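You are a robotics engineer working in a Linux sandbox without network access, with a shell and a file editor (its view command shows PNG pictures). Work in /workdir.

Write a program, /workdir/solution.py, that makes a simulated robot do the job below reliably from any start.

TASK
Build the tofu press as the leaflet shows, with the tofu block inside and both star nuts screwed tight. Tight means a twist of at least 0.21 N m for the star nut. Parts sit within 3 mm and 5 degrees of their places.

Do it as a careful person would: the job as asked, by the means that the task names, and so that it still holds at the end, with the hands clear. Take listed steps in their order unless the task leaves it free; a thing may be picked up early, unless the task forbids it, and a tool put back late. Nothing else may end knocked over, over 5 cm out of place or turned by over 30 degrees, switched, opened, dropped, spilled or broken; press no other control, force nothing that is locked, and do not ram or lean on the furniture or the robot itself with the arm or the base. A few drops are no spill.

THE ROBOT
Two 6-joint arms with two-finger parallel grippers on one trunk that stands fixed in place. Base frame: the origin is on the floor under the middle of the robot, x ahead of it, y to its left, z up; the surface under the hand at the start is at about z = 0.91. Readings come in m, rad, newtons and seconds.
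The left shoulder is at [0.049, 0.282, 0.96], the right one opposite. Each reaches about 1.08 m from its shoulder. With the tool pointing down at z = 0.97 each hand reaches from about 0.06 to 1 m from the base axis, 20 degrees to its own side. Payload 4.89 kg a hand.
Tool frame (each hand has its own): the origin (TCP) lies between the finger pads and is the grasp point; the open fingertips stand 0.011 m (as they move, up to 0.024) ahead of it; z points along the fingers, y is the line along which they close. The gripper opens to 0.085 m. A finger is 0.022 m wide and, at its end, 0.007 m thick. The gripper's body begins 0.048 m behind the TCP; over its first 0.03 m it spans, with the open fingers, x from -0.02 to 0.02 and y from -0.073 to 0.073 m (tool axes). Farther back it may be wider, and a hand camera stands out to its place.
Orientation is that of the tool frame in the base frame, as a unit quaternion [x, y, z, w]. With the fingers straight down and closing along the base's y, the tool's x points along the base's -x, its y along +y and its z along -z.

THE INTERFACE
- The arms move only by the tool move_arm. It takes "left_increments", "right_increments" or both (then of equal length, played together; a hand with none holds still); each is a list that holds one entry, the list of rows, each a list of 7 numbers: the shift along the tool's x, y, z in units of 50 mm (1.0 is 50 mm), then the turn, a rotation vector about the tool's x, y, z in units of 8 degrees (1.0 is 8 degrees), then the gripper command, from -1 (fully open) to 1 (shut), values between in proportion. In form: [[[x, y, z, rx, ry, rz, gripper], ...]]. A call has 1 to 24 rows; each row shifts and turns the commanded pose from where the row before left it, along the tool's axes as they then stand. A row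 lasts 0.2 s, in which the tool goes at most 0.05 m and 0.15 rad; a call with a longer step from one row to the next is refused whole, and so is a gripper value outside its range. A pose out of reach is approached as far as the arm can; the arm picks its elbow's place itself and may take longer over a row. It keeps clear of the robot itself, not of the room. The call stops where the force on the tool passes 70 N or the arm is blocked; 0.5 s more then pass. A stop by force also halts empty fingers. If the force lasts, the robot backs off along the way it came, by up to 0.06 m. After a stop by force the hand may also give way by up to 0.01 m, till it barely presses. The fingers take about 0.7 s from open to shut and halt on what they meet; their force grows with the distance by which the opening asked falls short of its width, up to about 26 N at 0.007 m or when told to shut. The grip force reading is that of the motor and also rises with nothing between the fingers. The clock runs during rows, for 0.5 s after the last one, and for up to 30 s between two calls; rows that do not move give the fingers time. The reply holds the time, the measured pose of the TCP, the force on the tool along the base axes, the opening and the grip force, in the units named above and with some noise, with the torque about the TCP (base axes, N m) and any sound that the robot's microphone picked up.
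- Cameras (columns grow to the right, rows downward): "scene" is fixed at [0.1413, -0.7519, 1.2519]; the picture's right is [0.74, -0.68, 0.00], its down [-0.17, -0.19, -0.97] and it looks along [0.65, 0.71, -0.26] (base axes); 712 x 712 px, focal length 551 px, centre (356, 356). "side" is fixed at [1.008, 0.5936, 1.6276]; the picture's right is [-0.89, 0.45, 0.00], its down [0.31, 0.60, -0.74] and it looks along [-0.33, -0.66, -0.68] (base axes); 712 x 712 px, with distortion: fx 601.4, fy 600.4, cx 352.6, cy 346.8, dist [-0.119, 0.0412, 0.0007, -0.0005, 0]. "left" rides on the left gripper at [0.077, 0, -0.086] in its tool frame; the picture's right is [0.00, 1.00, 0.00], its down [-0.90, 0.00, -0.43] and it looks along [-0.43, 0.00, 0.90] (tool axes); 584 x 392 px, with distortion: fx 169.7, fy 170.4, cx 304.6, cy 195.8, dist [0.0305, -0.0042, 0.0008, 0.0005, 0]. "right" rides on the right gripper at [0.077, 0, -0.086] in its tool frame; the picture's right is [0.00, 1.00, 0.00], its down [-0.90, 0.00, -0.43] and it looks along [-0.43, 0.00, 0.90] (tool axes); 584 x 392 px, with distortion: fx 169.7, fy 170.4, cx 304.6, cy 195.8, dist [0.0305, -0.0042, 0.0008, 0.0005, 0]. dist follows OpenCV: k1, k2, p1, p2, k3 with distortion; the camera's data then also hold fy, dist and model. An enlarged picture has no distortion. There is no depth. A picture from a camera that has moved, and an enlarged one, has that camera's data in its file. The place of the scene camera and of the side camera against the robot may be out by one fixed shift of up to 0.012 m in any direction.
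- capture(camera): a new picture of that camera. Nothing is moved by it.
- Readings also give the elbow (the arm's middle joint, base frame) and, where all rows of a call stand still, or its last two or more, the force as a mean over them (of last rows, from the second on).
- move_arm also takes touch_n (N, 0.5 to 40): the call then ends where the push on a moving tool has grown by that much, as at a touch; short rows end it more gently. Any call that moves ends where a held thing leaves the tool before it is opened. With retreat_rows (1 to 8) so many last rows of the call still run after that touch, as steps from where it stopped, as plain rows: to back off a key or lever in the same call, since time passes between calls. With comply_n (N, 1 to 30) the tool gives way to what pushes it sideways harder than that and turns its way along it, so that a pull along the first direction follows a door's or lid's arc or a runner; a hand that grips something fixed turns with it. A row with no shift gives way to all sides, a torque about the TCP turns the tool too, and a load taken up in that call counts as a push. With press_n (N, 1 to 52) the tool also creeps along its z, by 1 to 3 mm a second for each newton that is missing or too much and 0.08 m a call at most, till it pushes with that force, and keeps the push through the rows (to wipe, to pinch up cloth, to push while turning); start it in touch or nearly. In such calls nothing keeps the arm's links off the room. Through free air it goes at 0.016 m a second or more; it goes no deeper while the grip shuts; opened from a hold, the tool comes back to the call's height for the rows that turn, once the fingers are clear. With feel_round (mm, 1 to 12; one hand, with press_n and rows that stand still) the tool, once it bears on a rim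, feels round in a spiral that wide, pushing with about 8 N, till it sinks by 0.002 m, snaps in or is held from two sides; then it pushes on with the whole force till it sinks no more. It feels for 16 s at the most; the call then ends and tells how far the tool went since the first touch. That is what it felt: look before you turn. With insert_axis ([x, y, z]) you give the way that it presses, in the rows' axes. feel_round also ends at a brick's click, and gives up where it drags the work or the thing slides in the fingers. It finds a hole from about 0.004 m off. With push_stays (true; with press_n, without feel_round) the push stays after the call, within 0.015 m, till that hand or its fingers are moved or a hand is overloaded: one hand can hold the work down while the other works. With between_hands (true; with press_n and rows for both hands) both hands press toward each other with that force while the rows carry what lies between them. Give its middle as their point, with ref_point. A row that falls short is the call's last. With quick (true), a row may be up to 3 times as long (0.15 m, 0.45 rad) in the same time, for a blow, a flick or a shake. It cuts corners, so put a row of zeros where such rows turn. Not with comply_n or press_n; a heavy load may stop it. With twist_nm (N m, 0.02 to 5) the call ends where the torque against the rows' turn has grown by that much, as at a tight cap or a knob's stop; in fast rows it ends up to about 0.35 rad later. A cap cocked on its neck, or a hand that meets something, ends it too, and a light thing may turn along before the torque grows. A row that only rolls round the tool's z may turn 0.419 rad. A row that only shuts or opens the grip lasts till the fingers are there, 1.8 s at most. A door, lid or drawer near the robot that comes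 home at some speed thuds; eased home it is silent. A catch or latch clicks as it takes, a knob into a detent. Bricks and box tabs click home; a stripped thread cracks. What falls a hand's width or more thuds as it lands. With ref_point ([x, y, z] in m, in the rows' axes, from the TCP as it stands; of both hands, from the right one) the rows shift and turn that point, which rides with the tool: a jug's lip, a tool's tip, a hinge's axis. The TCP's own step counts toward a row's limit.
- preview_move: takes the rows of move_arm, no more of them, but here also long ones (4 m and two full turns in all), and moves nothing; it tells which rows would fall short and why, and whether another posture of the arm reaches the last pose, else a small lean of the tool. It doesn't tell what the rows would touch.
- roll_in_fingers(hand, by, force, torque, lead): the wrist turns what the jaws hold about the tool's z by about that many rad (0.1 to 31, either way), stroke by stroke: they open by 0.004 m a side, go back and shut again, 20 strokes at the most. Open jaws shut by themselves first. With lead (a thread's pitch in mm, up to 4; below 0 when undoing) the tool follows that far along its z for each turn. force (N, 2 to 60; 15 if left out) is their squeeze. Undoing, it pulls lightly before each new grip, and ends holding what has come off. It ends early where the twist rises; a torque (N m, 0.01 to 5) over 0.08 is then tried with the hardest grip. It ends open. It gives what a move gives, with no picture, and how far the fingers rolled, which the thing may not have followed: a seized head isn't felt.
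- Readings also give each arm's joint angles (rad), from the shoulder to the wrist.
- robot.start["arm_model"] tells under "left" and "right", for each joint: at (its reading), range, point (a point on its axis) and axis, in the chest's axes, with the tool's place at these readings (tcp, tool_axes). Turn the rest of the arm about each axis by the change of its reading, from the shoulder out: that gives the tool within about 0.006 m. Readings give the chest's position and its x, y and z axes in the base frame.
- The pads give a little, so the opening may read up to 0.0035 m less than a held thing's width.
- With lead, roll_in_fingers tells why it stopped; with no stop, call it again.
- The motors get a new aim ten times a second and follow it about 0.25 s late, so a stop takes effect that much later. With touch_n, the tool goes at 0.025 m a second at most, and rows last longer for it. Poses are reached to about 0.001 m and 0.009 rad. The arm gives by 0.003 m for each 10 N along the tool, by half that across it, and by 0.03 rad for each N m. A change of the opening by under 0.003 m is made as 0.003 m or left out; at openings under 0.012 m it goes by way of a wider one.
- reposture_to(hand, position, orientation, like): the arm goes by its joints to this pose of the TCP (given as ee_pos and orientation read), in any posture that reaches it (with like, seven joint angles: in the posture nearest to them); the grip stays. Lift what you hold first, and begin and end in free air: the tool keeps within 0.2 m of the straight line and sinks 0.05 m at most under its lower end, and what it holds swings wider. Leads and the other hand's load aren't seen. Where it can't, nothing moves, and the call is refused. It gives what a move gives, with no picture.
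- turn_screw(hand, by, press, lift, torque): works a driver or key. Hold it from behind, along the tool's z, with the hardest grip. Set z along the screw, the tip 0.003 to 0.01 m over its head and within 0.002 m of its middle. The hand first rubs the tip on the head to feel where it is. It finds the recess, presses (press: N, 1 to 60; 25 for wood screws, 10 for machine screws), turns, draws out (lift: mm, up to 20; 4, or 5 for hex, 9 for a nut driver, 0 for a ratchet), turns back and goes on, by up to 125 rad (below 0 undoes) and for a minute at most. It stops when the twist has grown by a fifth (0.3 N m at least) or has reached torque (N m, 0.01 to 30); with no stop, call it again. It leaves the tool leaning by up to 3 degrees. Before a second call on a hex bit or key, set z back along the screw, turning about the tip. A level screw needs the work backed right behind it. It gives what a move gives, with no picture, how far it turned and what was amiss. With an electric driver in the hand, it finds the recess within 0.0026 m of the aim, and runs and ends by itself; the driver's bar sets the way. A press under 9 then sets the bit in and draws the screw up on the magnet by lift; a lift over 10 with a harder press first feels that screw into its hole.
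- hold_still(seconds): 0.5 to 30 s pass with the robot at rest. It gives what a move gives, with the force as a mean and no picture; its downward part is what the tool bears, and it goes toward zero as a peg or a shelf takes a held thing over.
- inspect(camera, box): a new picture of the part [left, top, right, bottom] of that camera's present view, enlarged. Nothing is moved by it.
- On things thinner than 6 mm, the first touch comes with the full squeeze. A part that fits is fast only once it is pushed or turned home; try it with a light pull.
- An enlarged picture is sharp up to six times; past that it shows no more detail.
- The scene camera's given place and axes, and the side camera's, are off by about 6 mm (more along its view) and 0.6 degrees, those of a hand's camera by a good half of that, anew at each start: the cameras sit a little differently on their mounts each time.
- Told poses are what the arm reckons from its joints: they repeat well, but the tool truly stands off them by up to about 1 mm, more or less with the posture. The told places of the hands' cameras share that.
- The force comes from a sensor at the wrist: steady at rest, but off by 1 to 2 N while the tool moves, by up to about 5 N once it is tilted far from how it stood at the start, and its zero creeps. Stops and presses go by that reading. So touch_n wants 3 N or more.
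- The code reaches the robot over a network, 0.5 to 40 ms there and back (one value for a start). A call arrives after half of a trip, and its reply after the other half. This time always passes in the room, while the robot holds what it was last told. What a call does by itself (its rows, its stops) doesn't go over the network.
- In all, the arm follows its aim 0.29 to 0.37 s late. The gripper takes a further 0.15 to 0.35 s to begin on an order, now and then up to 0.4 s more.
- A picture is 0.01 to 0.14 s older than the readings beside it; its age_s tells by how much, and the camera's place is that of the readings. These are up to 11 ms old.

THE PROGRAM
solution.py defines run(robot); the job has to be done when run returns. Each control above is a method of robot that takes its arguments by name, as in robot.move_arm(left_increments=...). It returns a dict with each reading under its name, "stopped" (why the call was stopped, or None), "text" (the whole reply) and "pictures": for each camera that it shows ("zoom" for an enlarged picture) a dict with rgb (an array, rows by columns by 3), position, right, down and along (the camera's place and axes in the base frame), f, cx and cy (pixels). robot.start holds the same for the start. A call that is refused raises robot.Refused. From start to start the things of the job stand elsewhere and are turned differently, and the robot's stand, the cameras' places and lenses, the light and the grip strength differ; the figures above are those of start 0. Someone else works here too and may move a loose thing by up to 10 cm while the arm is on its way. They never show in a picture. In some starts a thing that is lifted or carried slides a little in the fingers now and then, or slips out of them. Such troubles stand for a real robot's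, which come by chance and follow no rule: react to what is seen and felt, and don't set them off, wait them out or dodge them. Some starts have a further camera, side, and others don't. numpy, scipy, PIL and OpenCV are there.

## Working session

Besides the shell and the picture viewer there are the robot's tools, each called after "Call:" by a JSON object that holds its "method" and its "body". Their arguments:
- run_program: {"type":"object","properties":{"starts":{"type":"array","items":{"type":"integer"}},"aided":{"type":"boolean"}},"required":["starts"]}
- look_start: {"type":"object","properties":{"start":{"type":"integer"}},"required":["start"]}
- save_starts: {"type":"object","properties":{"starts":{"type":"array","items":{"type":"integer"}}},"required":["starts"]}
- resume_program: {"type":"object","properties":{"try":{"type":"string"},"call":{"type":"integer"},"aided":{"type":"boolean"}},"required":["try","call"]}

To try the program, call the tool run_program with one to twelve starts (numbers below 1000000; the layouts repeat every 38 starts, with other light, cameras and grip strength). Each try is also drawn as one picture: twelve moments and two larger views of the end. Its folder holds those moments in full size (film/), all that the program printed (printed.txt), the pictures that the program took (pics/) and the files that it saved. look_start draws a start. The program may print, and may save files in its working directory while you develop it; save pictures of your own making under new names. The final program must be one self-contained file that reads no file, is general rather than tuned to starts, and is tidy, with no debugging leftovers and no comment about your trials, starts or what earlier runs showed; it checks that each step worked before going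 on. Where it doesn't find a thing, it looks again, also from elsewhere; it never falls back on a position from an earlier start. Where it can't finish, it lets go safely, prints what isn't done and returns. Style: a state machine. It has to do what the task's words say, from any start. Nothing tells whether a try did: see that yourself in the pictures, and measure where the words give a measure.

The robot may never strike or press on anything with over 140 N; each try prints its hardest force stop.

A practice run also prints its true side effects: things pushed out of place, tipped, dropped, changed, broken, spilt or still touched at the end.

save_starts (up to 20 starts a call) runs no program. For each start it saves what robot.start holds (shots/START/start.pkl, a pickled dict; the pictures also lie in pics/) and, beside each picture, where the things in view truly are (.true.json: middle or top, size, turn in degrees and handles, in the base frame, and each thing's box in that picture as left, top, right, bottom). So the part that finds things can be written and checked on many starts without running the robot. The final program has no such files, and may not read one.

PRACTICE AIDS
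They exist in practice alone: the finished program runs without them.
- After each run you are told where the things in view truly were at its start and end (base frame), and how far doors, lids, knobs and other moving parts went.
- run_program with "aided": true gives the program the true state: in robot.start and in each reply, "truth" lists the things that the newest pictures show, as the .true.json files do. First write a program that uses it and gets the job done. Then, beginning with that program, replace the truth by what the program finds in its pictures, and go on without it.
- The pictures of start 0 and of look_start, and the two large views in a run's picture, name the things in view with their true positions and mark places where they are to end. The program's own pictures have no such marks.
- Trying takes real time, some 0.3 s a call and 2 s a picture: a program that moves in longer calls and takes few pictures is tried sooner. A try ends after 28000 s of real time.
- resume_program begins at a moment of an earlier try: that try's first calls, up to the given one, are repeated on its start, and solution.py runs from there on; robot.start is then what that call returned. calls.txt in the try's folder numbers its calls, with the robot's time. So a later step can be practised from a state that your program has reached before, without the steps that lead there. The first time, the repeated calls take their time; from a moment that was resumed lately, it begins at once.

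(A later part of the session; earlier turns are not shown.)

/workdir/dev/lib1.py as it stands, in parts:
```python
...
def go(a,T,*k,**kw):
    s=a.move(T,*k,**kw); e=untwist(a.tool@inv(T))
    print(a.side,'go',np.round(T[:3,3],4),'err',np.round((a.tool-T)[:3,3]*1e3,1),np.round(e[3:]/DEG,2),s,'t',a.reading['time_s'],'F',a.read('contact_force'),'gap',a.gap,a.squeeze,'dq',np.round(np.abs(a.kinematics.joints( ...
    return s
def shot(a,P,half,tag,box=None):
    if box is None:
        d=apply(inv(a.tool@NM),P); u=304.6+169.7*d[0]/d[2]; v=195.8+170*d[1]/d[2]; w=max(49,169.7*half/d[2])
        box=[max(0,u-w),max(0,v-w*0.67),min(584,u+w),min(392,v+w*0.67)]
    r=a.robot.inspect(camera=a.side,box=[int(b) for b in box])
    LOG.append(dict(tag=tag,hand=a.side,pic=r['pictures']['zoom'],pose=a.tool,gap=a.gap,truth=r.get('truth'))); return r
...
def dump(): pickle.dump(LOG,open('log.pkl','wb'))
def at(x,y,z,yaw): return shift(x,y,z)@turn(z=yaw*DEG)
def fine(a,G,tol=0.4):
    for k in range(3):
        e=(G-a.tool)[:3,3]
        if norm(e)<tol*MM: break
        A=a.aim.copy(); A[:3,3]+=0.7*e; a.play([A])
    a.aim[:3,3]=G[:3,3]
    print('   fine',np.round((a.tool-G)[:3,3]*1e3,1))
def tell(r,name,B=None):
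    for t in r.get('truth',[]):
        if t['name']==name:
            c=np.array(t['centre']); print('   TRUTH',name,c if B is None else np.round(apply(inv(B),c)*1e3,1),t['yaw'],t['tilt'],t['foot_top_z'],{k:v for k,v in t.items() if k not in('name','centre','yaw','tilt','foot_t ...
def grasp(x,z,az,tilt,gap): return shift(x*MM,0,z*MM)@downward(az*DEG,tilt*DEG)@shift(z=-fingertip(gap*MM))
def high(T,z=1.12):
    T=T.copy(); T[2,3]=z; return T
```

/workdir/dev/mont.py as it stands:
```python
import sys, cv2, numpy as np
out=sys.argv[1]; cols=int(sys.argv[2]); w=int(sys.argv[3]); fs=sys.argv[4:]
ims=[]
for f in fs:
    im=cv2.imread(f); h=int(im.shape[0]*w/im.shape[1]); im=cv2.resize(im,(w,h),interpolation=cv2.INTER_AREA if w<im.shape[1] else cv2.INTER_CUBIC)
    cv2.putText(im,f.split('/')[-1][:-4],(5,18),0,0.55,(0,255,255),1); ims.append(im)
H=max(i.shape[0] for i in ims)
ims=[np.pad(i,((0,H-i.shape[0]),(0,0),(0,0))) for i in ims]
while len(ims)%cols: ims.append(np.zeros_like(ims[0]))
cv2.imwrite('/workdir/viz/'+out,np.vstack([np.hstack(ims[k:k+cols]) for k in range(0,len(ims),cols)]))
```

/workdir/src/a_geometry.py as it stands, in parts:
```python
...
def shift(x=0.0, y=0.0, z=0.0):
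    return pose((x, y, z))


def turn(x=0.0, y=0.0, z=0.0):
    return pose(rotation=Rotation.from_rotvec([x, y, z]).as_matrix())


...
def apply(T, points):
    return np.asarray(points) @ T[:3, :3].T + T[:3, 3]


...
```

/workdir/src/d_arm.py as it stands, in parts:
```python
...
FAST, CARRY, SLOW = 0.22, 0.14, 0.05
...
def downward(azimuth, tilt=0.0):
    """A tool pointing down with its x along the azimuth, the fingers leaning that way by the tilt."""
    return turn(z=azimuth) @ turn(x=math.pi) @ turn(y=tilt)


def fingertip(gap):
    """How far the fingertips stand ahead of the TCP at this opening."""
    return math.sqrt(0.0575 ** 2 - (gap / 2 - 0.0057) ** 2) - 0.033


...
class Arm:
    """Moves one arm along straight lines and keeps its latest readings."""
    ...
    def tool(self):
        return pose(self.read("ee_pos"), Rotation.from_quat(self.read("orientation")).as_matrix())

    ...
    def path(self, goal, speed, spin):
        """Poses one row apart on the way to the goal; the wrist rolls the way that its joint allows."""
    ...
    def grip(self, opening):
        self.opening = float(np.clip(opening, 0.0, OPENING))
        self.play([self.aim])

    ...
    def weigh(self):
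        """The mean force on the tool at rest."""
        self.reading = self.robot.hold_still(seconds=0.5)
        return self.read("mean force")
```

```bash
cd /workdir; python3 dev/mont.py m.png 3 584 runs/009_start33/pics/{006,019,023,029,048,055,061,080,089}_zoom.png; python3 dev/mont.py m2.png 3 584 runs/009_start33/pics/{067,095,114,123,129,135,147,152,157}_zoom.png; cat dev/ba.py; cat dev/common.py
```

```text
import sys,pickle; sys.path.insert(0,'/workdir/src')
from a_geometry import *
from common import save
from scipy.optimize import least_squares
UPR=turn(x=math.pi/2)   # outline (x,z) -> extruded along -y
def board(L,H,T,nx,nw,nd,c,cc,top):
    h=L/2; a,b=nx-nw/2,nx+nw/2
    pts=[(-h,0),(h,0),(h,H),(b,H),(b,H-nd),(a,H-nd),(a,H),(-a,H),(-a,H-nd),(-b,H-nd),(-b,H),(-h,H)]
    P=np.array(pts,float)
    if cc:
        Q=[]
        for i in range(len(P)):
            u,v=unit(P[i]-P[i-1]),unit(P[(i+1)%len(P)]-P[i])
            if u[0]*v[1]-u[1]*v[0]>0: Q+=[P[i]-cc*u,P[i]+cc*v]
            else: Q.append(P[i])
        P=np.array(Q)
    if not top: P=(P*[1,-1]+[0,H])[::-1]
    s=Shape().prism(P,-T/2,T/2,c,UPR)
    e=0.9; Z=(lambda z0,z1:(z0,z1)) if top else (lambda z0,z1:(H-z0,H-z1))
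    s.bulk((-h+e,h-e),(-T/2+e,T/2-e),Z(e,H-nd-e)).bulk((-a+e,a-e),(-T/2+e,T/2-e),Z(e,H-e))
    for g in(-1,1): s.bulk((g*(b+e),g*(h-e)),(-T/2+e,T/2-e),Z(e,H-e))
    return s
def m_base(L,W,r,top,c,gl,gw,gy,gd,px,pr,sh,sr,H,foot,gc):
    s=Shape().prism(rounded(L,W,r),foot,top,c).bulk((-L/2+3,L/2-3),(-W/2+1,W/2-1),(0,top-gd-.5))
    for g in(-1,1):
        s.prism(rounded(gl,gw,0)+[0,g*gy],top-gd,top,gc,hole=True,rims=(False,True))
        s.prism(circle(pr)+[g*px,0],top,sh,0.8,rims=(False,True)).prism(circle(sr)+[g*px,0],sh,H,0.8,rims=(False,True))
        for a in(0,30,60):
            F=shift(g*px*MM)@turn(z=a*DEG)
            s.bulk((-pr*.68,pr*.68),(-pr*.68,pr*.68),(top,sh-.5),F).bulk((-sr*.68,sr*.68),(-sr*.68,sr*.68),(top,H-.5),F)
        s.bulk((-L/2+3,L/2-3),(g*(gy+gw/2+.6),g*(W/2-1)),(0,top-.6)).bulk((g*(gl/2+.6),g*(L/2-1)),(-W/2+3,W/2-3),(0,top-.6))
    s.bulk((-L/2+3,L/2-3),(-gy+gw/2+.6,gy-gw/2-.6),(0,top-.6))
    return s
def m_grid(L,W,H,r,c,sw,sl,sp,sc):
    s=Shape().prism(rounded(L,W,r,2),0,H,c).bulk((-L/2+1,L/2-1),(-W/2+1,W/2-1),(0,H-1.2))
    for k in range(-2,3): s.prism(rounded(sw,sl,0)+[k*sp,0],0,H,sc,hole=True)
    return s
def m_lid(L,W,H,r,c,hl,hw,HH,hc):
    s=Shape().prism(rounded(L,W,r,2),0,H,c).bulk((-L/2+1,L/2-1),(-W/2+1,W/2-1),(0,H-.6))
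    s.prism(rounded(hl,hw,1.5,2),H,HH,hc,rims=(False,True)).bulk((-hl/2+.7,hl/2-.7),(-hw/2+.7,hw/2-.7),(H,HH-.7))
    return s
def m_bar(L,W,H,r,c,hx,hr,hc):
    s=Shape().prism(rounded(L,W,r),0,H,c).bulk((-L/2+3,L/2-3),(-W/2+1,W/2-1),(0,H-1.3))
    for g in(-1,1): s.prism(circle(hr,16)+[g*hx,0],0,H,hc,hole=True)
    return s
def m_tofu(L,W,H,r,c):
    return Shape().prism(rounded(L,W,r,2),0,H,c).bulk((-L/2+1,L/2-1),(-W/2+1,W/2-1),(0,H-1))
def m_nut(r0,a1,a2,z0,H,c,br):
    th=np.arange(48)*2*math.pi/48+math.pi/2
    s=Shape().prism(circle(r0+a1*np.cos(6*th)+a2*np.cos(12*th),48),z0,H,c).prism(circle(br),0,z0,0)
    for a in(0,60,120): s.bulk((-6,6),(-13.5,13.5),(z0+.3,H-.6),turn(z=(a+30)*DEG))
    for a in(0,30,60): s.bulk((-br*.68,br*.68),(-br*.68,br*.68),(0,z0),turn(z=a*DEG))
    return s
def lab(rgb):
    L=cv2.cvtColor(rgb.astype(np.float32)/255,cv2.COLOR_RGB2Lab); return cv2.GaussianBlur(L,(0,0),0.7)
def campose(pic):
    R=np.stack([pic['right'],pic['down'],pic['along']],1); u,_,v=np.linalg.svd(R); return pose(pic['position'],u@v)
def proj(pic,C,P):
    d=apply(inv(C),P); return d[:,:2]/d[:,2:]*pic['f']+[pic['cx']-.5,pic['cy']-.5]
def visible(shape,T,C,pic,boxes=()):
    eye=apply(inv(T),C[:3,3]); v=unit(eye-shape.point)
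    a=(v*shape.face_a).sum(1); b=(v*shape.face_b).sum(1)
    sil=(a*b<0)&shape.convex; cre=(a>0.05)&(b>0.05)&((shape.face_a*shape.face_b).sum(1)<0.8)
    idx=np.nonzero(sil|cre)[0]; P=apply(T,shape.point[idx])
    ok=~hidden(P,C[:3,3],shape.boxes_at(T)+list(boxes)); uv=proj(pic,C,P)
    h,w=pic['rgb'].shape[:2]; ok&=(uv[:,0]>4)&(uv[:,0]<w-5)&(uv[:,1]>4)&(uv[:,1]<h-5)
    return idx[ok],sil[idx[ok]]
def match(pic,C,shape,T,idx,gate):
    P=apply(T,shape.point[idx]); uv=proj(pic,C,P); t=proj(pic,C,P+shape.tangent[idx]@T[:3,:3].T*MM)-uv
    tn=unit(t); n=tn[:,::-1]*[1,-1]; sc=pic['f']*MM/apply(inv(C),P)[:,2]
    R=int(gate*sc.max()+3); s=np.arange(-R*2,R*2+1)/2
    g=0
    for k in(-.4,-.2,0,.2,.4):
        q=(uv+t*(k*shape.span[idx]/MM)[:,None])[:,None]+s[None,:,None]*n[:,None]; q=q.astype(np.float32)
        g=g+cv2.remap(pic['lab'],q[...,0],q[...,1],cv2.INTER_CUBIC,borderMode=cv2.BORDER_REPLICATE)/5
    G=np.linalg.norm(g[:,2:]-g[:,:-2],axis=2); s=s[1:-1]
    pk=np.zeros_like(G); pk[:,1:-1]=G[:,1:-1]*((G[:,1:-1]>G[:,:-2])&(G[:,1:-1]>=G[:,2:]))
    val=pk/(pk+4)*np.exp(-0.5*(s[None]/(0.6*gate*sc[:,None]))**2); k=val.argmax(1).clip(1,len(s)-2); i=np.arange(len(k))
    d=s[k]+0.5*0.5*(G[i,k-1]-G[i,k+1])/np.minimum(G[i,k-1]-2*G[i,k]+G[i,k+1],-1e-6)
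    ok=(pk[i,k]>0.8)&(np.abs(d)<gate*sc)
    return uv+n*d[:,None],n,sc,ok*(pk[i,k]/(pk[i,k]+3))
MODELS=dict(
 base=(m_base,dict(L=212,W=116,r=6,top=18,c=1,gl=138,gw=11,gy=34,gd=6,px=86.5,pr=8,sh=92,sr=4,H=114,foot=2,gc=1)),
 grid=(m_grid,dict(L=88,W=55,H=9,r=2,c=1,sw=4.5,sl=39,sp=15,sc=1)),
 lid=(m_lid,dict(L=88,W=55,H=9,r=2,c=1,hl=50,hw=20,HH=31,hc=1)),
 bar=(m_bar,dict(L=204,W=26,H=14,r=6,c=1,hx=86.5,hr=4.6,hc=1)),
 tofu=(m_tofu,dict(L=84,W=52,H=33,r=2,c=1.2)),
 nut=(m_nut,dict(r0=15.3,a1=1.7,a2=0.0,z0=10,H=23,c=1,br=8)),
 long=(lambda **k:board(top=True,**k),dict(L=136,H=56,T=10,nx=50.5,nw=11,nd=25,c=1,cc=0)),
 short=(lambda **k:board(top=False,**k),dict(L=104,H=50,T=10,nx=34,nw=11,nd=25,c=1,cc=0)))
def draw(pic,C,shape,T,boxes=(),k=3):
    im=cv2.resize(pic['rgb'],None,fx=k,fy=k,interpolation=cv2.INTER_CUBIC)
    idx,sil=visible(shape,T,C,pic,boxes); uv=(proj(pic,C,apply(T,shape.point[idx]))+.5)*k-.5
    for q,s in zip(uv,sil): cv2.circle(im,(int(q[0]*16),int(q[1]*16)),20,(0,255,0) if s else (0,200,255),-1,cv2.LINE_AA,4)
    return im
def bundle(views,objs,free,cams,gates=(5,3,2,1.2,.8,.5,.4),fixcam=False,persig=(0.3,0.05)):
    """views: (pic,camname,[obj indexes]); objs: [kind,T]; free: {kind:[param]}"""
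    vd=[np.zeros(6) for v in views]
    for gate in gates:
        shapes={k:MODELS[k][0](**MODELS[k][1]) for k in set(o[0] for o in objs)}
        keys=[(k,p) for k in free for p in free[k]] if gate<1.3 else []
        dsh={}
        for k,p in keys:
            for e in(0.02,-0.02):
                q=dict(MODELS[k][1]); q[p]+=e; s2=MODELS[k][0](**q)
                if len(s2.point)==len(shapes[k].point): break
            dsh[k,p]=(s2.point-shapes[k].point)/e
        cn=list(cams); n=6*len(cn)+3*len(objs)+len(keys)+6*len(views); Hs=np.zeros((n,n)); bs=np.zeros(n); res=[]
        for vi,(pic,cam,ois) in enumerate(views):
            if 'lab' not in pic: pic['lab']=lab(pic['rgb'])
            C=campose(pic)@twist(cams[cam]+vd[vi])
            for oi in ois:
                k,T=objs[oi]; sh=shapes[k]
                others=[b for j,(kk,TT) in enumerate(objs) if j!=oi and norm(TT[:3,3]-T[:3,3])<.15 for b in shapes[kk].boxes_at(TT)]
                idx,sil=visible(sh,T,C,pic,others+[(shift(*T[:2,3],0.922-.05),np.array([.2,.2,.05]))]*(k in('long','short')))
                if gate>1.3: idx,sil=idx[sil],sil[sil]
                if len(idx)<5: continue
                q,nn,sc,w=match(pic,C,sh,T,idx,gate); w=w*np.where(sil,1,.4)*sh.span[idx]/2.5e-3
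                f=lambda C,T,p=sh.point[idx]:((proj(pic,C,apply(T,p))-q)*nn).sum(1)/sc
                r=f(C,T); J=np.zeros((len(r),n))
                for a in range(6):
                    e=np.zeros(6); e[a]=1e-6; d=(f(C@twist(e),T)-r)/1e-6
                    J[:,6*cn.index(cam)+a]=d; J[:,n-6*len(views)+6*vi+a]=d
                for a,ax in enumerate((0,1,5)):
                    e=np.zeros(6); e[ax]=1e-6; J[:,6*len(cn)+3*oi+a]=(f(C,T@twist(e))-r)/1e-6
                for a,(kk,p) in enumerate(keys):
                    if kk==k: J[:,6*len(cn)+3*len(objs)+a]=(f(C,T,sh.point[idx]+dsh[kk,p][idx]*1e-3)-r)/1e-3
                w=w/(1+(r/(gate*.5))**2)/0.3**2; Hs+=J.T@(J*w[:,None]); bs-=J.T@(w*r); res.append(np.c_[r,w])
        for i,c in enumerate(cn):
            pr=1/np.r_[[6e-3]*3,[.6*DEG]*3]**2; Hs[6*i:6*i+6,6*i:6*i+6]+=np.diag(pr); bs[6*i:6*i+6]-=pr*cams[c]
        for i in range(len(views)):
            o=n-6*len(views)+6*i; pr=1/np.r_[[persig[0]*1e-3]*3,[persig[1]*DEG]*3]**2*(100 if gate>2.5 else 1); Hs[o:o+6,o:o+6]+=np.diag(pr); bs[o:o+6]-=pr*vd[i]
        Hs+=np.eye(n)*3; x=np.linalg.solve(Hs,bs)
        for i,c in enumerate(cn): cams[c]=cams[c]+x[6*i:6*i+6]
        for i,o in enumerate(objs):
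            d=x[6*len(cn)+3*i:][:3]; o[1]=o[1]@twist([d[0],d[1],0,0,0,d[2]])
        for a,(k,p) in enumerate(keys): MODELS[k][1][p]+=x[6*len(cn)+3*len(objs)+a]
        for i in range(len(views)): vd[i]=vd[i]+x[n-6*len(views)+6*i:][:6]
        res=np.vstack(res)
    print('rms',np.sqrt((res[:,0]**2*res[:,1]).sum()/res[:,1].sum()))
    for c in cams: print(c,np.round(cams[c][:3]*1e3,2),np.round(cams[c][3:]/DEG,3))
    for k in free: print(k,{p:round(float(v),2) for p,v in MODELS[k][1].items()})
    for k,T in objs: print(k,np.round(T[:3,3],4),round(heading(T)/DEG,2))
    print('per view',np.round(np.std(vd,0)/np.r_[[MM]*3,[DEG]*3],3))
    return [campose(v[0])@twist(cams[v[1]]+d) for v,d in zip(views,vd)]
def at(x,y,z,yaw): return shift(x,y,z)@turn(z=yaw*DEG)
if __name__=='__main__':
    L=pickle.load(open('/workdir/runs/006_start33/log.pkl','rb'))
    objs=[['base',at(.608,-.014,.91,46)],['grid',at(.391,-.247,.91,-151)],['lid',at(.462,-.141,.91,-37)],['bar',at(.515,.108,.91,-135)],['tofu',at(.395,-.04,.915,-131)],['nut',at(.357,-.146,.91,142)],
      ['long',at(.755,.133,.915,-133)],['long',at(.787,.103,.915,-133)],['short',at(.691,.194,.915,-133)],['short',at(.723,.164,.915,-133)]]
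    tg={'press base':[0],'drain grid':[1],'pressing lid':[2],'press bar':[3],'tofu block':[4],'star nut':[5],'long mould board':[6,7,9],'short mould board':[8,9]}
    views=[(l['pic'],l['hand'],tg[l['tag']]) for l in L]
    cams={'left':np.zeros(6),'right':np.zeros(6)}
    bundle([v for v in views if v[2][0] in(0,1,3)],objs,{},cams,gates=(8,8,5,5,3,3,2,2))
    free=dict(base='r top gl gw gy gd px pr sh sr gc'.split(),grid='L W r c sw sl sp sc'.split(),lid='L W H c hl hw'.split(),bar='L W r hx hr hc'.split(),tofu='L W c'.split(),nut='r0 a1 a2 z0 br'.split(),long='L T nx nw nd c'.split(),short='L T nx nw nd c'.split())
    Cs=bundle(views,objs,free,cams,gates=(3,3,2,2,1.2,1.2,1.2,1.2,.8,.8,.8,.5,.5,.5,.4,.4,.4))
    pickle.dump((objs,cams,{k:v[1] for k,v in MODELS.items()}),open('/workdir/dev/ba1.pkl','wb'))
    for i,(v,C) in enumerate(zip(views,Cs)):
        k,T=objs[v[2][0]]; save(f'ba{i}.png',draw(v[0],C,MODELS[k][0](**MODELS[k][1]),T))
import json, pickle, glob, numpy as np, cv2
def load(i):
    return pickle.load(open(f'/workdir/shots/{i}/start.pkl','rb'))
def truth(i):
    out={}
    for f in glob.glob(f'/workdir/shots/{i}/pics/*.true.json'):
        for t in json.load(open(f))['things']:
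            out[(t['name'],tuple(t['centre']))]=t
    return list(out.values())
def save(name,rgb):
    cv2.imwrite('/workdir/viz/'+name, np.ascontiguousarray(rgb[...,::-1]))
```

View /workdir/viz/m.png

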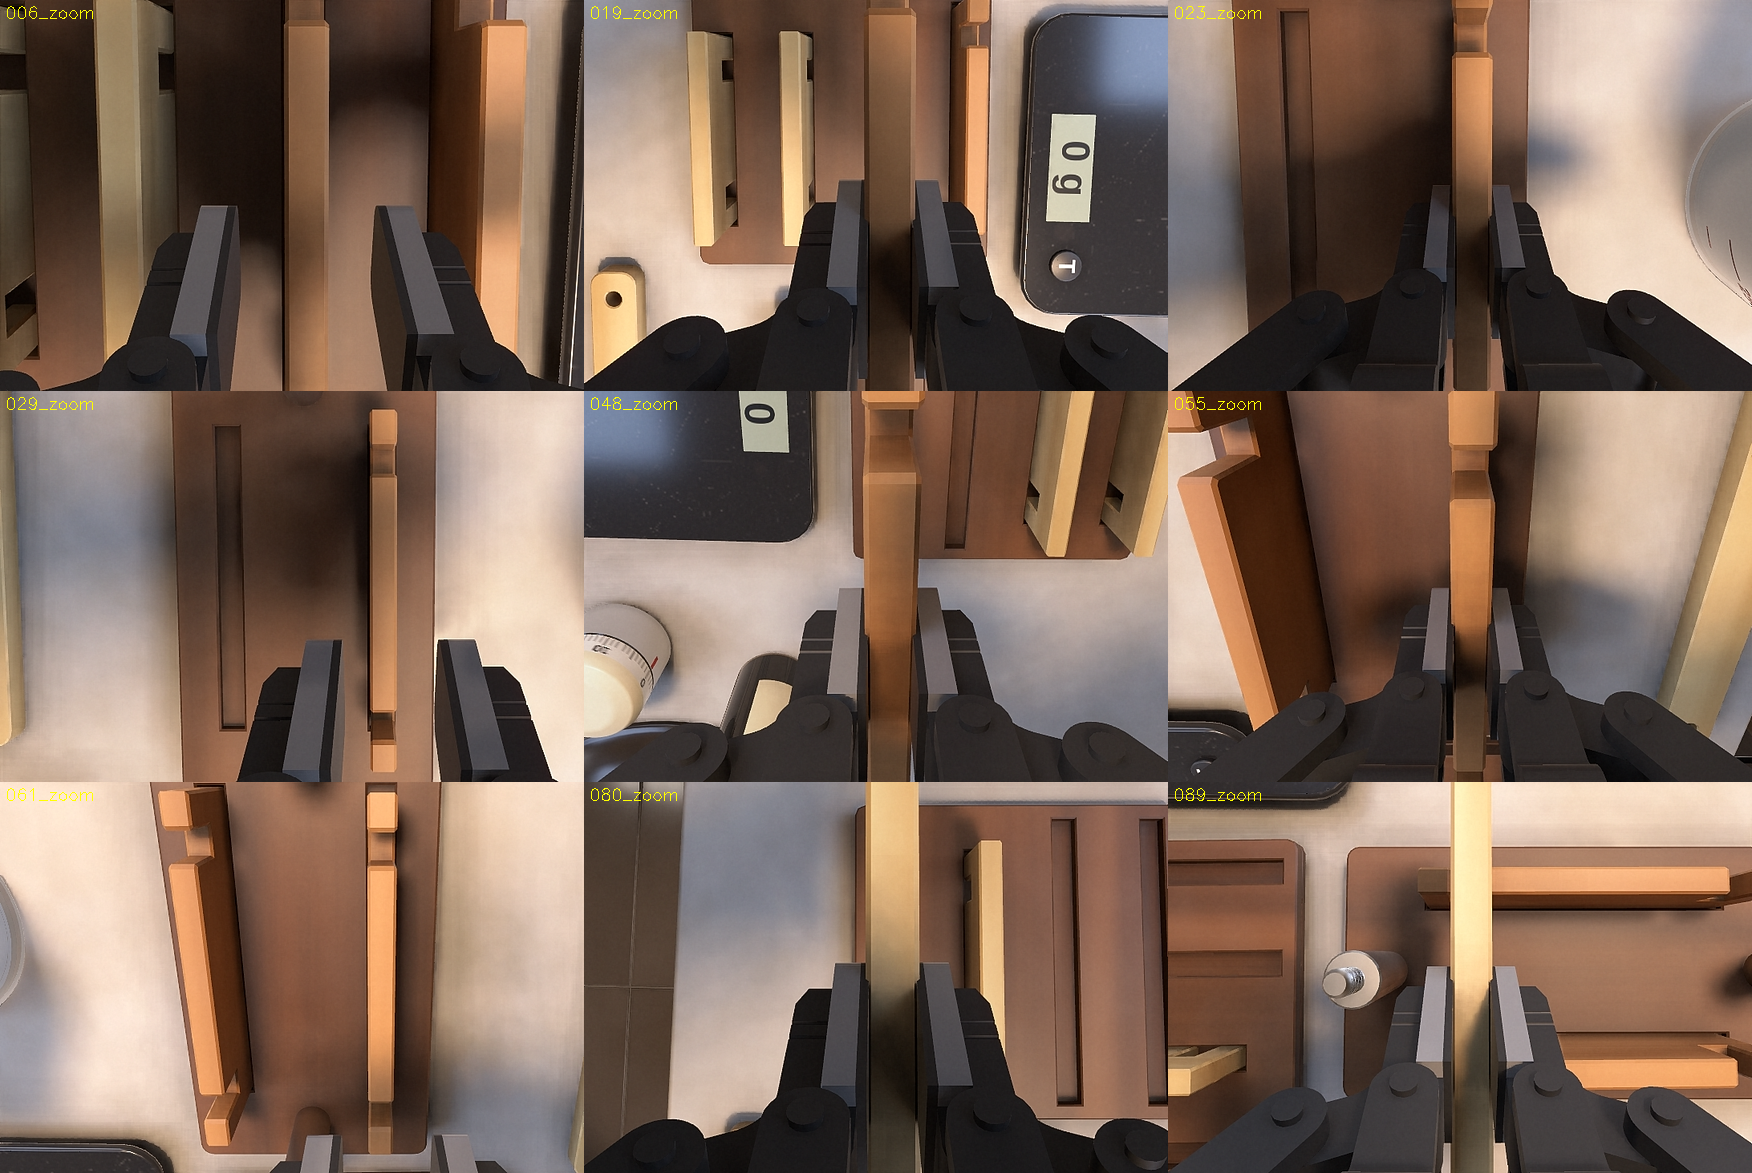

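View /workdir/viz/m2.png

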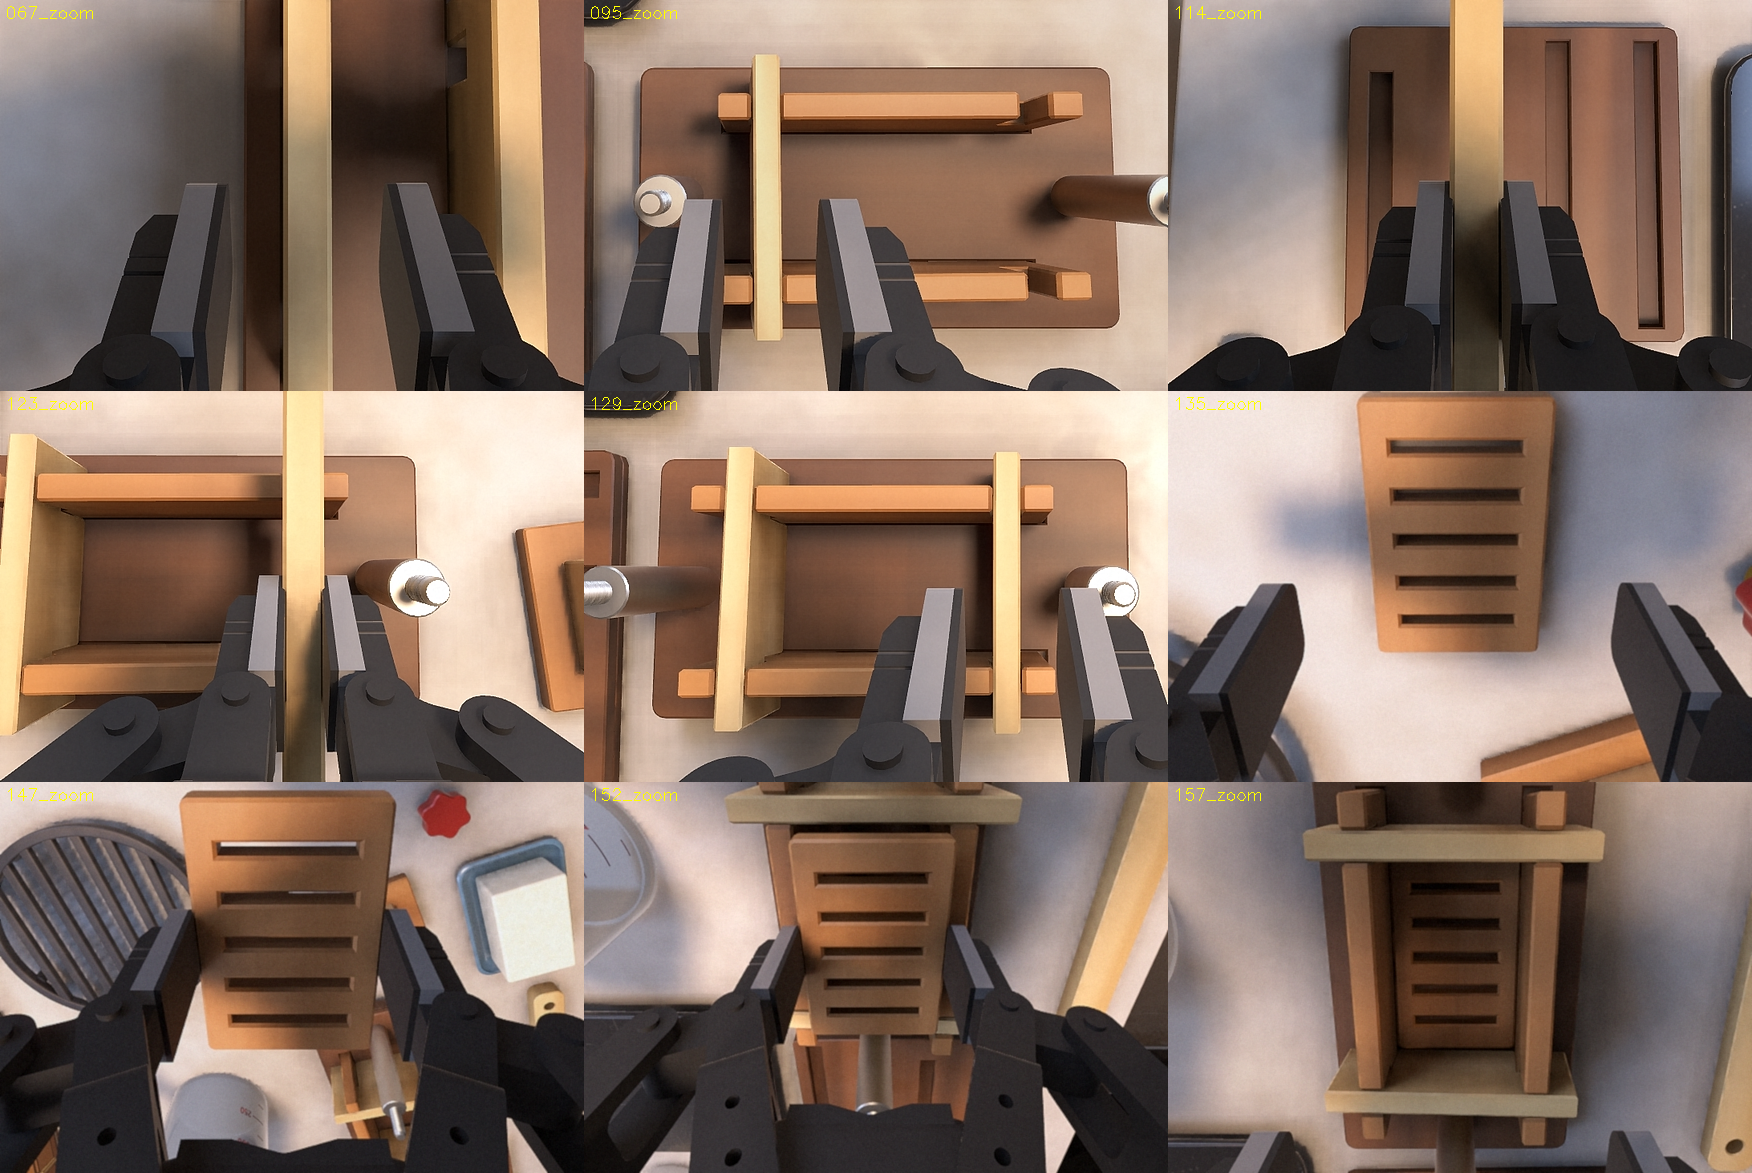

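```bash
cd /workdir; tail -5 runs/009_start33/calls.txt; cat > solution.py <<'EOF'
import sys; sys.path.insert(0,'/workdir/dev')
from lib1 import *
B=at(.6082,-.0138,.91,45.82)
def txt(a): print('   TEXT',[l for l in a.reading['text'].split('\n') if not l.startswith(('left','right','chest','time'))])
def run(robot):
    L,R=Arm(robot,'left'),Arm(robot,'right')
    L.opening=L.gap; R.opening=R.gap
    # press the mould down
    R.grip(0)
    for x,y in((.0504,.03),(-.0504,.03),(.0,.034)):
        G=B@shift(x,y,.070)@downward(math.pi/2 if x else 0,0)@shift(z=-fingertip(0))
        go(R,high(G)); go(R,shift(z=.012)@G,CARRY); s=go(R,shift(z=-.004)@G,SLOW,touch_n=20); txt(R); go(R,high(G))
    r=shot(R,B[:3,3]+[0,0,.05],.12,'pressed'); tell(r,'long mould board',B); tell(r,'short mould board',B); tell(r,'press base')
    # tofu
    P=at(.3955,-.0399,.915,-130.84); G=grasp(0,22,0,0,52)
    go(R,high(P@G)); R.grip(.066); go(R,shift(z=.04)@P@G); shot(R,P[:3,3]+[0,0,.03],.08,'tofu pre')
    go(R,P@G,SLOW); fine(R,P@G); f0=R.weigh()
    for w in(57,54,50.8):
        R.grip(w*MM); R.weigh(); print('grip',w,R.gap,R.squeeze)
    go(R,shift(z=.02)@P@G,SLOW); print('weight',R.weigh()-f0,R.gap,R.squeeze)
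    go(R,high(P@G),CARRY); r=shot(R,apply(R.tool@inv(G),[0,0,.02]),.08,'tofu held'); tell(r,'tofu block',R.tool@inv(G))
    Q=B@shift(0,0,.0485)@turn(z=math.pi)
    go(R,high(Q@G),CARRY); H=shift(z=.028)@Q@G; go(R,H,CARRY); fine(R,H)
    r=shot(R,apply(R.tool@inv(G),[0,0,.02]),.1,'tofu hover'); tell(r,'tofu block',B)
    s=go(R,shift(z=.0005)@Q@G,0.02,touch_n=5); txt(R)
    R.grip(.058); txt(R); go(R,high(Q@G),CARRY); r=shot(R,B[:3,3]+[0,0,.05],.12,'tofu done'); tell(r,'tofu block',B)
    # lid
    P=at(.4629,-.1408,.91,-37.32); G=grasp(0,14,180,0,22)
    go(R,high(P@G)); R.grip(.04); go(R,shift(z=.04)@P@G); shot(R,P[:3,3]+[0,0,.03],.08,'lid pre')
    go(R,P@G,SLOW); fine(R,P@G); R.grip(0); print('grip',R.gap,R.squeeze)
    go(R,high(P@G,1.13),CARRY); r=shot(R,apply(R.tool@inv(G),[0,0,.02]),.08,'lid held')
    Q=B@shift(0,0,.062); go(R,high(Q@G,1.13),CARRY); H=shift(z=.016)@Q@G; go(R,H,CARRY); fine(R,H)
    r=shot(R,apply(R.tool@inv(G),[0,0,.02]),.1,'lid hover'); tell(r,'pressing lid',B)
    s=go(R,Q@G,0.02,touch_n=4); txt(R); print(R.weigh()-f0)
    R.grip(.032); go(R,high(Q@G),CARRY); r=shot(R,B[:3,3]+[0,0,.05],.12,'lid done'); tell(r,'pressing lid',B)
    go(R,shift(.36,-.62,1.25)@downward(math.pi))
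    # bar
    P=at(.5153,.1081,.91,-134.61); G=grasp(0,2,0,0,26)
    go(L,high(P@G,1.15)); L.grip(.044); go(L,shift(z=.06)@P@G); shot(L,P[:3,3]+[0,0,.01],.14,'bar pre')
    go(L,P@G,SLOW); fine(L,P@G); L.grip(0); print('grip',L.gap,L.squeeze)
    go(L,high(P@G,1.13),CARRY); r=shot(L,apply(L.tool@inv(G),[0,0,.01]),.14,'bar held',box=[150,0,460,392])
    Q=B@shift(0,0,.094)@turn(z=math.pi); go(L,high(Q@G,1.13),CARRY); H=shift(z=.026)@Q@G; go(L,H,CARRY); fine(L,H)
    r=shot(L,apply(L.tool@inv(G),[0,0,.02]),.1,'bar hover',box=[150,0,460,392]); tell(r,'press bar',B)
    s=go(L,shift(z=-.001)@Q@G,0.02,touch_n=8); txt(L); print(L.weigh())
    L.grip(.036); go(L,high(Q@G),CARRY); r=shot(L,B[:3,3]+[0,0,.08],.16,'bar done'); tell(r,'press bar',B)
    go(L,shift(.36,.62,1.25)@downward(math.pi))
    dump()
EOF
```

```text
128 192.2 s move_arm
129 193.2 s hold_still
130 194.4 s move_arm
131 196.5 s move_arm
132 196.5 s inspect
```

Call:
{"method": "resume_program", "body": {"try": "009_start33", "call": 132, "aided": true}}

```text
start 33: the program ran to its end; ended at 323 s after 85 calls; force stops 0; side effects: none; picture: runs/010_start33/film.png
truly, at the start (base frame, m): press base middle [0.608, -0.014, 0.967], turned 46.0 degrees; long mould board middle [0.755, 0.133, 0.943], turned -133.0 degrees; short mould board middle [0.691, 0.194, 0.94], turned -133.0 degrees; long mould board middle [0.787, 0.103, 0.943], turned -133.0 degrees; short mould board middle [0.723, 0.164, 0.94], turned -133.0 degrees; drain grid middle [0.391, -0.247, 0.914], turned -151.0 degrees; tofu block middle [0.395, -0.04, 0.931], turned -131.0 degrees; pressing lid middle [0.462, -0.141, 0.926], turned -37.0 degrees; press bar middle [0.515, 0.108, 0.917], turned -135.0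 degrees; star nut middle [0.357, -0.146, 0.921], turned 142.0 degrees; star nut middle [0.291, -0.166, 0.921], turned 150.0 degrees; trivet middle [0.566, -0.325, 0.919], turned -135.0 degrees; measuring jug middle [0.728, -0.162, 0.982], turned -105.0 degrees; tofu dish middle [0.395, -0.04, 0.915], turned -131.0 degrees; press leaflet middle [0.803, -0.423, 1.043], turned -135.0 degrees
truly, at the end (base frame, m): press base middle [0.608, -0.014, 0.967], turned 46.0 degrees; long mould board middle [0.632, -0.038, 0.952], turned -134.0 degrees; short mould board middle [0.644, 0.022, 0.959], turned 136.0 degrees; long mould board middle [0.584, 0.01, 0.955], turned -134.0 degrees; short mould board middle [0.573, -0.05, 0.955], turned 136.0 degrees; drain grid middle [0.608, -0.014, 0.934], turned -134.0 degrees; tofu block middle [0.395, -0.04, 0.931], turned -131.0 degrees; pressing lid middle [0.607, -0.013, 0.955], turned 45.0 degrees; press bar middle [0.607, -0.014, 1.011], turned -134.0 degrees; star nut middle [0.357, -0.146, 0.921], turned 142.0 degrees; star nut middle [0.291, -0.166, 0.921], turned 150.0 degrees
truly, parts that move: kitchen scale tare button slides from 0 (shut) to 2 (open) mm: -0 at the start, -0 to -0 on the way, -0 at the end; dial turns from 0 (shut) to 355 (open) degrees: 0 at the start, 0 to 0 on the way, 0 at the end
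.1408  1.13  ] err [ 0.2 -0.1 -0.3] [ 0.11  0.33 -0.24] None t 274.9 F [ 0.3  0.3 -0.7] gap 0.0221 33.5 dq 0.002 slack 0.262
right go [ 0.6082 -0.0138  1.13  ] err [ 0.5 -0.5  0.4] [ 0.26 -0.02 -0.43] None t 278.2 F [ 0.9  0.1 -0.5] gap 0.0221 34.1 dq 0.002 slack 0.115
right go [ 0.6082 -0.0138  1.0263] err [ 0.3 -0.2 -0.3] [ 0.17  0.19 -0.43] None t 280.0 F [ 0.1  0.  -0.9] gap 0.0221 34.4 dq 0.002 slack 0.17
   fine [0.4 0.  0.7]
   TRUTH pressing lid [ 1.1 -0.  94. ] 45.0 1 [0.988, 1.02] {}
right go [ 0.6082 -0.0138  1.0103] err [-0.7 -0.3  0. ] [ 0.17  0.19 -0.43] None t 284.6 F [ 0.4 -0.3 -0.2] gap 0.0221 33.8 dq 0.001 slack 0.177
   TEXT []
[-0.12  0.12 -0.12]
right go [ 0.6082 -0.0138  1.12  ] err [ 0.2 -0.7 -0.3] [ 0.17  0.19 -0.43] None t 288.4 F [ 0.6 -1.  -0.7] gap 0.0319 0.0 dq 0.002 slack 0.12
   TRUTH pressing lid [-0.3  1.4 45. ] 45.0 0 [0.939, 0.97] {}
right go [ 0.36 -0.62  1.25] err [-2.1  0.8 -1.4] [ 0.23  0.11 -0.23] None t 292.9 F [ 0.1  0.1 -0.6] gap 0.0319 0.1 dq 0.001 slack 0.236
left go [0.5153 0.1081 1.15  ] err [-0.1 -0.7 -0.3] [0.11 0.04 0.26] None t 296.5 F [ 0.2 -0.2 -0.3] gap 0.0179 0.1 dq 0.002 slack 0.204
left go [0.5153 0.1081 0.996 ] err [ 0.6  0.2 -0.5] [-0.   -0.    0.15] None t 299.8 F [ 0.4  0.1 -0.2] gap 0.044 0.2 dq 0.002 slack 0.301
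left go [0.5153 0.1081 0.936 ] err [ 0.5  0.3 -0.2] [-0.   -0.    0.15] None t 302.0 F [ 0.4 -0.2  0.1] gap 0.044 0.1 dq 0.001 slack 0.33
   fine [-0.2  1.  -0.2]
grip 0.026 34.1
left go [0.5153 0.1081 1.13  ] err [-0.2  0.2  0. ] [-0.   -0.    0.15] None t 308.4 F [ 0.   0.1 -1.1] gap 0.026 33.8 dq 0.001 slack 0.218
left go [ 0.6082 -0.0138  1.13  ] err [-0.9  0.2  0.3] [-0.   -0.   -0.28] None t 310.6 F [ 0.6  0.4 -0.5] gap 0.026 34.5 dq 0.002 slack 0.101
left go [ 0.6082 -0.0138  1.056 ] err [-0.3  0.2 -0. ] [-0.   -0.   -0.28] None t 312.2 F [-0.1 -0.1 -0.3] gap 0.026 33.6 dq 0.001 slack 0.14
   fine [-0.3  0.2 -0. ]
   TRUTH press bar [ -0.3   0.  127. ] -135.0 0 [1.03, 1.044] {}
left go [ 0.6082 -0.0138  1.029 ] err [-0.4  0.2  1.2] [-0.   -0.    0.19] None t 314.7 F [-0.4  0.   3.4] gap 0.026 33.3 dq 0.001 slack 0.154
   TEXT []
[0.14 0.29 2.71]
left go [ 0.6082 -0.0138  1.12  ] err [-0.6 -0.2 -0.1] [-0.   -0.    0.19] None t 319.2 F [ 0.5  0.3 -0.8] gap 0.0361 0.1 dq 0.002 slack 0.106
   TRUTH press bar [ -1.    0.7 101. ] -134.0 0 [1.004, 1.018] {}
left go [0.36 0.62 1.25] err [-1.4 -0.4  0.1] [-0.23 -0.34  0.  ] None t 323.5 F [0.9 0.2 0. ] gap 0.0361 0.0 dq 0.002 slack 0.236
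```

```bash
cd /workdir; head -60 runs/010_start33/printed.txt; ls runs/010_start33/pics | grep zoom.png | tail -12; python3 dev/mont.py m.png 3 584 $(ls runs/010_start33/pics/*zoom.png | tail -13)
```

```text
right go [0.6218 0.0433 1.12  ] err [ 0.2  0.  -0.9] [-0.17  0.19  0.02] None t 201.6 F [ 0.5 -1.  -0.1] gap 0.0 25.8 dq 0.003 slack 0.082
right go [0.6218 0.0433 1.0162] err [ 0.5 -0.1 -0. ] [-0.02  0.26  0.02] None t 203.4 F [ 0.3 -0.5  0.6] gap 0.0 26.1 dq 0.003 slack 0.133
right go [0.6218 0.0433 1.0002] err [-0.2  1.1  8.5] [ 0.42 -0.17 -0.02] None t 204.9 F [-0.3  0.7 16.6] gap 0.0 23.7 dq 0.002 slack 0.14
   TEXT []
right go [0.6218 0.0433 1.12  ] err [ 0.7 -0.2 -8.9] [-0.28  0.24  0.02] None t 206.5 F [ 1.  -0.6  0.2] gap 0.0 26.3 dq 0.002 slack 0.082
right go [ 0.5516 -0.029   1.12  ] err [0.  0.3 0.3] [-0.11  0.04  0.02] None t 208.2 F [-0.1 -0.6  0. ] gap 0.0 25.9 dq 0.001 slack 0.165
right go [ 0.5516 -0.029   1.0162] err [0.2 0.3 0.4] [-0.17  0.19  0.02] None t 210.0 F [0.2 0.  0.4] gap 0.0 25.9 dq 0.001 slack 0.223
right go [ 0.5516 -0.029   1.0002] err [0.2 0.4 4.2] [-0.    0.    0.13] None t 211.5 F [-0.2  0.1  7.8] gap 0.0 25.6 dq 0.002 slack 0.231
   TEXT []
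right go [ 0.5516 -0.029   1.12  ] err [-0.1  0.2  0.3] [-0.17  0.19  0.13] None t 213.2 F [ 0.2  0.4 -0.9] gap 0.0 25.7 dq 0.003 slack 0.165
right go [0.5838 0.0099 1.12  ] err [0.3 0.2 0.5] [-0.15  0.06 -0.02] None t 216.6 F [ 0.9 -0.9  0. ] gap 0.0 25.6 dq 0.002 slack 0.124
right go [0.5838 0.0099 1.0162] err [-0.  -0.1  0.5] [-0.15  0.06 -0.02] None t 218.4 F [ 1.1 -0.4  0.1] gap 0.0 26.1 dq 0.002 slack 0.179
right go [0.5838 0.0099 1.0002] err [-0.2  0.1  7.1] [-0.02 -0.26 -0.02] None t 219.9 F [-1.2 -1.4 13.2] gap 0.0 23.6 dq 0.001 slack 0.186
   TEXT []
right go [0.5838 0.0099 1.12  ] err [ 0.7  0.6 -6. ] [-0.26  0.02 -0.02] None t 221.6 F [ 0.5 -1.1 -0.3] gap 0.0 25.8 dq 0.001 slack 0.124
   TRUTH long mould board [ -0.1 -34.7  42. ] -134.0 1 [0.924, 0.98] {}
   TRUTH long mould board [ 0.9 33.2 45. ] -134.0 3 [0.924, 0.986] {}
   TRUTH short mould board [50.6 -0.7 48. ] 136.0 4 [0.93, 0.986] {}
   TRUTH short mould board [-50.5   0.   45. ] 136.0 2 [0.93, 0.981] {}
   TRUTH press base [ 0.608 -0.014  0.967] 46.0 0 [0.91, 1.024] {}
right go [ 0.3955 -0.0399  1.12  ] err [ 0.1  0.2 -0.3] [ 0.15 -0.06 -0.23] None t 228.1 F [ 0.7 -1.  -0.5] gap 0.0 26.0 dq 0.001 slack 0.258
right go [ 0.3955 -0.0399  0.9978] err [ 0.4 -0.1 -1. ] [ 0.06  0.15 -0.23] None t 231.3 F [ 0.7 -0.8  0.1] gap 0.0661 0.1 dq 0.001 slack 0.338
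right go [ 0.3955 -0.0399  0.9578] err [ 0.  -0.1 -0.8] [ 0.1   0.05 -0.23] None t 233.4 F [ 0.2 -0.7  0.8] gap 0.0661 0.0 dq 0.001 slack 0.36
   fine [-0.1 -0.2  0.4]
grip 57 0.0571 0.2
grip 54 0.0543 0.1
grip 50.8 0.0515 0.3
right go [ 0.3955 -0.0399  0.9778] err [-0.1 -0.1  0.3] [ 0.1   0.05 -0.23] None t 245.7 F [ 0.2 -0.9 -0.5] gap 0.0512 0.1 dq 0.002 slack 0.349
weight [-0.22 -0.47 -0.5 ] 0.0512 0.0
right go [ 0.3955 -0.0399  1.12  ] err [ 0.4 -0.2  0. ] [ 0.1   0.05 -0.23] None t 248.9 F [ 0.7 -0.5  0.1] gap 0.0512 0.2 dq 0.002 slack 0.258
   TRUTH tofu block [   0.7   -0.4 -146.2] -131.0 0 [0.915, 0.948] {}
right go [ 0.6082 -0.0138  1.12  ] err [ 0.7 -0.3 -0.8] [ 0.21  0.09 -0.02] None t 251.6 F [ 0.9 -0.4 -0.8] gap 0.0512 0.0 dq 0.001 slack 0.12
right go [ 0.6082 -0.0138  1.0293] err [ 0.3 -0.6 -0.9] [ 0.17  0.19 -0.02] None t 253.4 F [0.6 0.1 0.5] gap 0.0512 0.1 dq 0.002 slack 0.169
   fine [-0.3  0.2 -0.1]
   TRUTH tofu block [-167.4  134.6   21. ] -131.0 0 [0.915, 0.948] {}
right go [ 0.6082 -0.0138  1.0018] err [0.  0.1 2. ] [ 0.27  0.24 -0.02] None t 256.7 F [-0.3 -0.8  3.5] gap 0.0515 0.8 dq 0.002 slack 0.181
   TEXT []
   TEXT []
right go [ 0.6082 -0.0138  1.12  ] err [ 0.5 -0.5 -0.2] [ 0.32  0.13 -0.02] None t 260.4 F [ 0.4 -0.6 -0.6] gap 0.0585 0.0 dq 0.003 slack 0.12
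   TRUTH tofu block [-167.4  134.6   21. ] -131.0 0 [0.915, 0.948] {}
right go [ 0.4629 -0.1408  1.12  ] err [0.  0.4 1.1] [ 0.11  0.33 -0.24] None t 263.6 F [1.5 0.8 0.2] gap 0.0585 0.1 dq 0.001 slack 0.27
right go [ 0.4629 -0.1408  0.9883] err [-0.5  0.1  0.6] [ 0.11  0.33 -0.24] None t 266.5 F [0.2 0.2 0.2] gap 0.0403 0.1 dq 0.001 slack 0.358
right go [ 0.4629 -0.1408  0.9483] err [0.  0.1 0.5] [ 0.11  0.33 -0.24] None t 268.6 F [ 1.3 -0.4  0.4] gap 0.0403 0.0 dq 0.001 slack 0.38
   fine [-0.4  0.2  0.5]
grip 0.0221 34.1
right go [ 0.4629 -0.1408  1.13  ] err [ 0.2 -0.1 -0.3] [ 0.11  0.33 -0.24] None t 274.9 F [ 0.3  0.3 -0.7] gap 0.0221 33.5 dq 0.002 slack 0.262
right go [ 0.6082 -0.0138  1.13  ] err [ 0.5 -0.5  0.4] [ 0.26 -0.02 -0.43] None t 278.2 F [ 0.9  0.1 -0.5] gap 0.0221 34.1 dq 0.002 slack 0.115
right go [ 0.6082 -0.0138  1.0263] err [ 0.3 -0.2 -0.3] [ 0.17  0.19 -0.43] None t 280.0 F [ 0.1  0.  -0.9] gap 0.0221 34.4 dq 0.002 slack 0.17
   fine [0.4 0.  0.7]
   TRUTH pressing lid [ 1.1 -0.  94. ] 45.0 1 [0.988, 1.02] {}
right go [ 0.6082 -0.0138  1.0103] err [-0.7 -0.3  0. ] [ 0.17  0.19 -0.43] None t 284.6 F [ 0.4 -0.3 -0.2] gap 0.0221 33.8 dq 0.001 slack 0.177
   TEXT []
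[-0.12  0.12 -0.12]
right go [ 0.6082 -0.0138  1.12  ] err [ 0.2 -0.7 -0.3] [ 0.17  0.19 -0.43] None t 288.4 F [ 0.6 -1.  -0.7] gap 0.0319 0.0 dq 0.002 slack 0.12
   TRUTH pressing lid [-0.3  1.4 45. ] 45.0 0 [0.939, 0.97] {}
right go [ 0.36 -0.62  1.25] err [-2.1  0.8 -1.4] [ 0.23  0.11 -0.23] None t 292.9 F [ 0.1  0.1 -0.6] gap 0.0319 0.1 dq 0.001 slack 0.236
left go [0.5153 0.1081 1.15  ] err [-0.1 -0.7 -0.3] [0.11 0.04 0.26] None t 296.5 F [ 0.2 -0.2 -0.3] gap 0.0179 0.1 dq 0.002 slack 0.204
left go [0.5153 0.1081 0.996 ] err [ 0.6  0.2 -0.5] [-0.   -0.    0.15] None t 299.8 F [ 0.4  0.1 -0.2] gap 0.044 0.2 dq 0.002 slack 0.301
left go [0.5153 0.1081 0.936 ] err [ 0.5  0.3 -0.2] [-0.   -0.    0.15] None t 302.0 F [ 0.4 -0.2  0.1] gap 0.044 0.1 dq 0.001 slack 0.33
   fine [-0.2  1.  -0.2]
180_zoom.png
196_zoom.png
201_zoom.png
205_zoom.png
209_zoom.png
217_zoom.png
223_zoom.png
229_zoom.png
235_zoom.png
242_zoom.png
245_zoom.png
251_zoom.png
```

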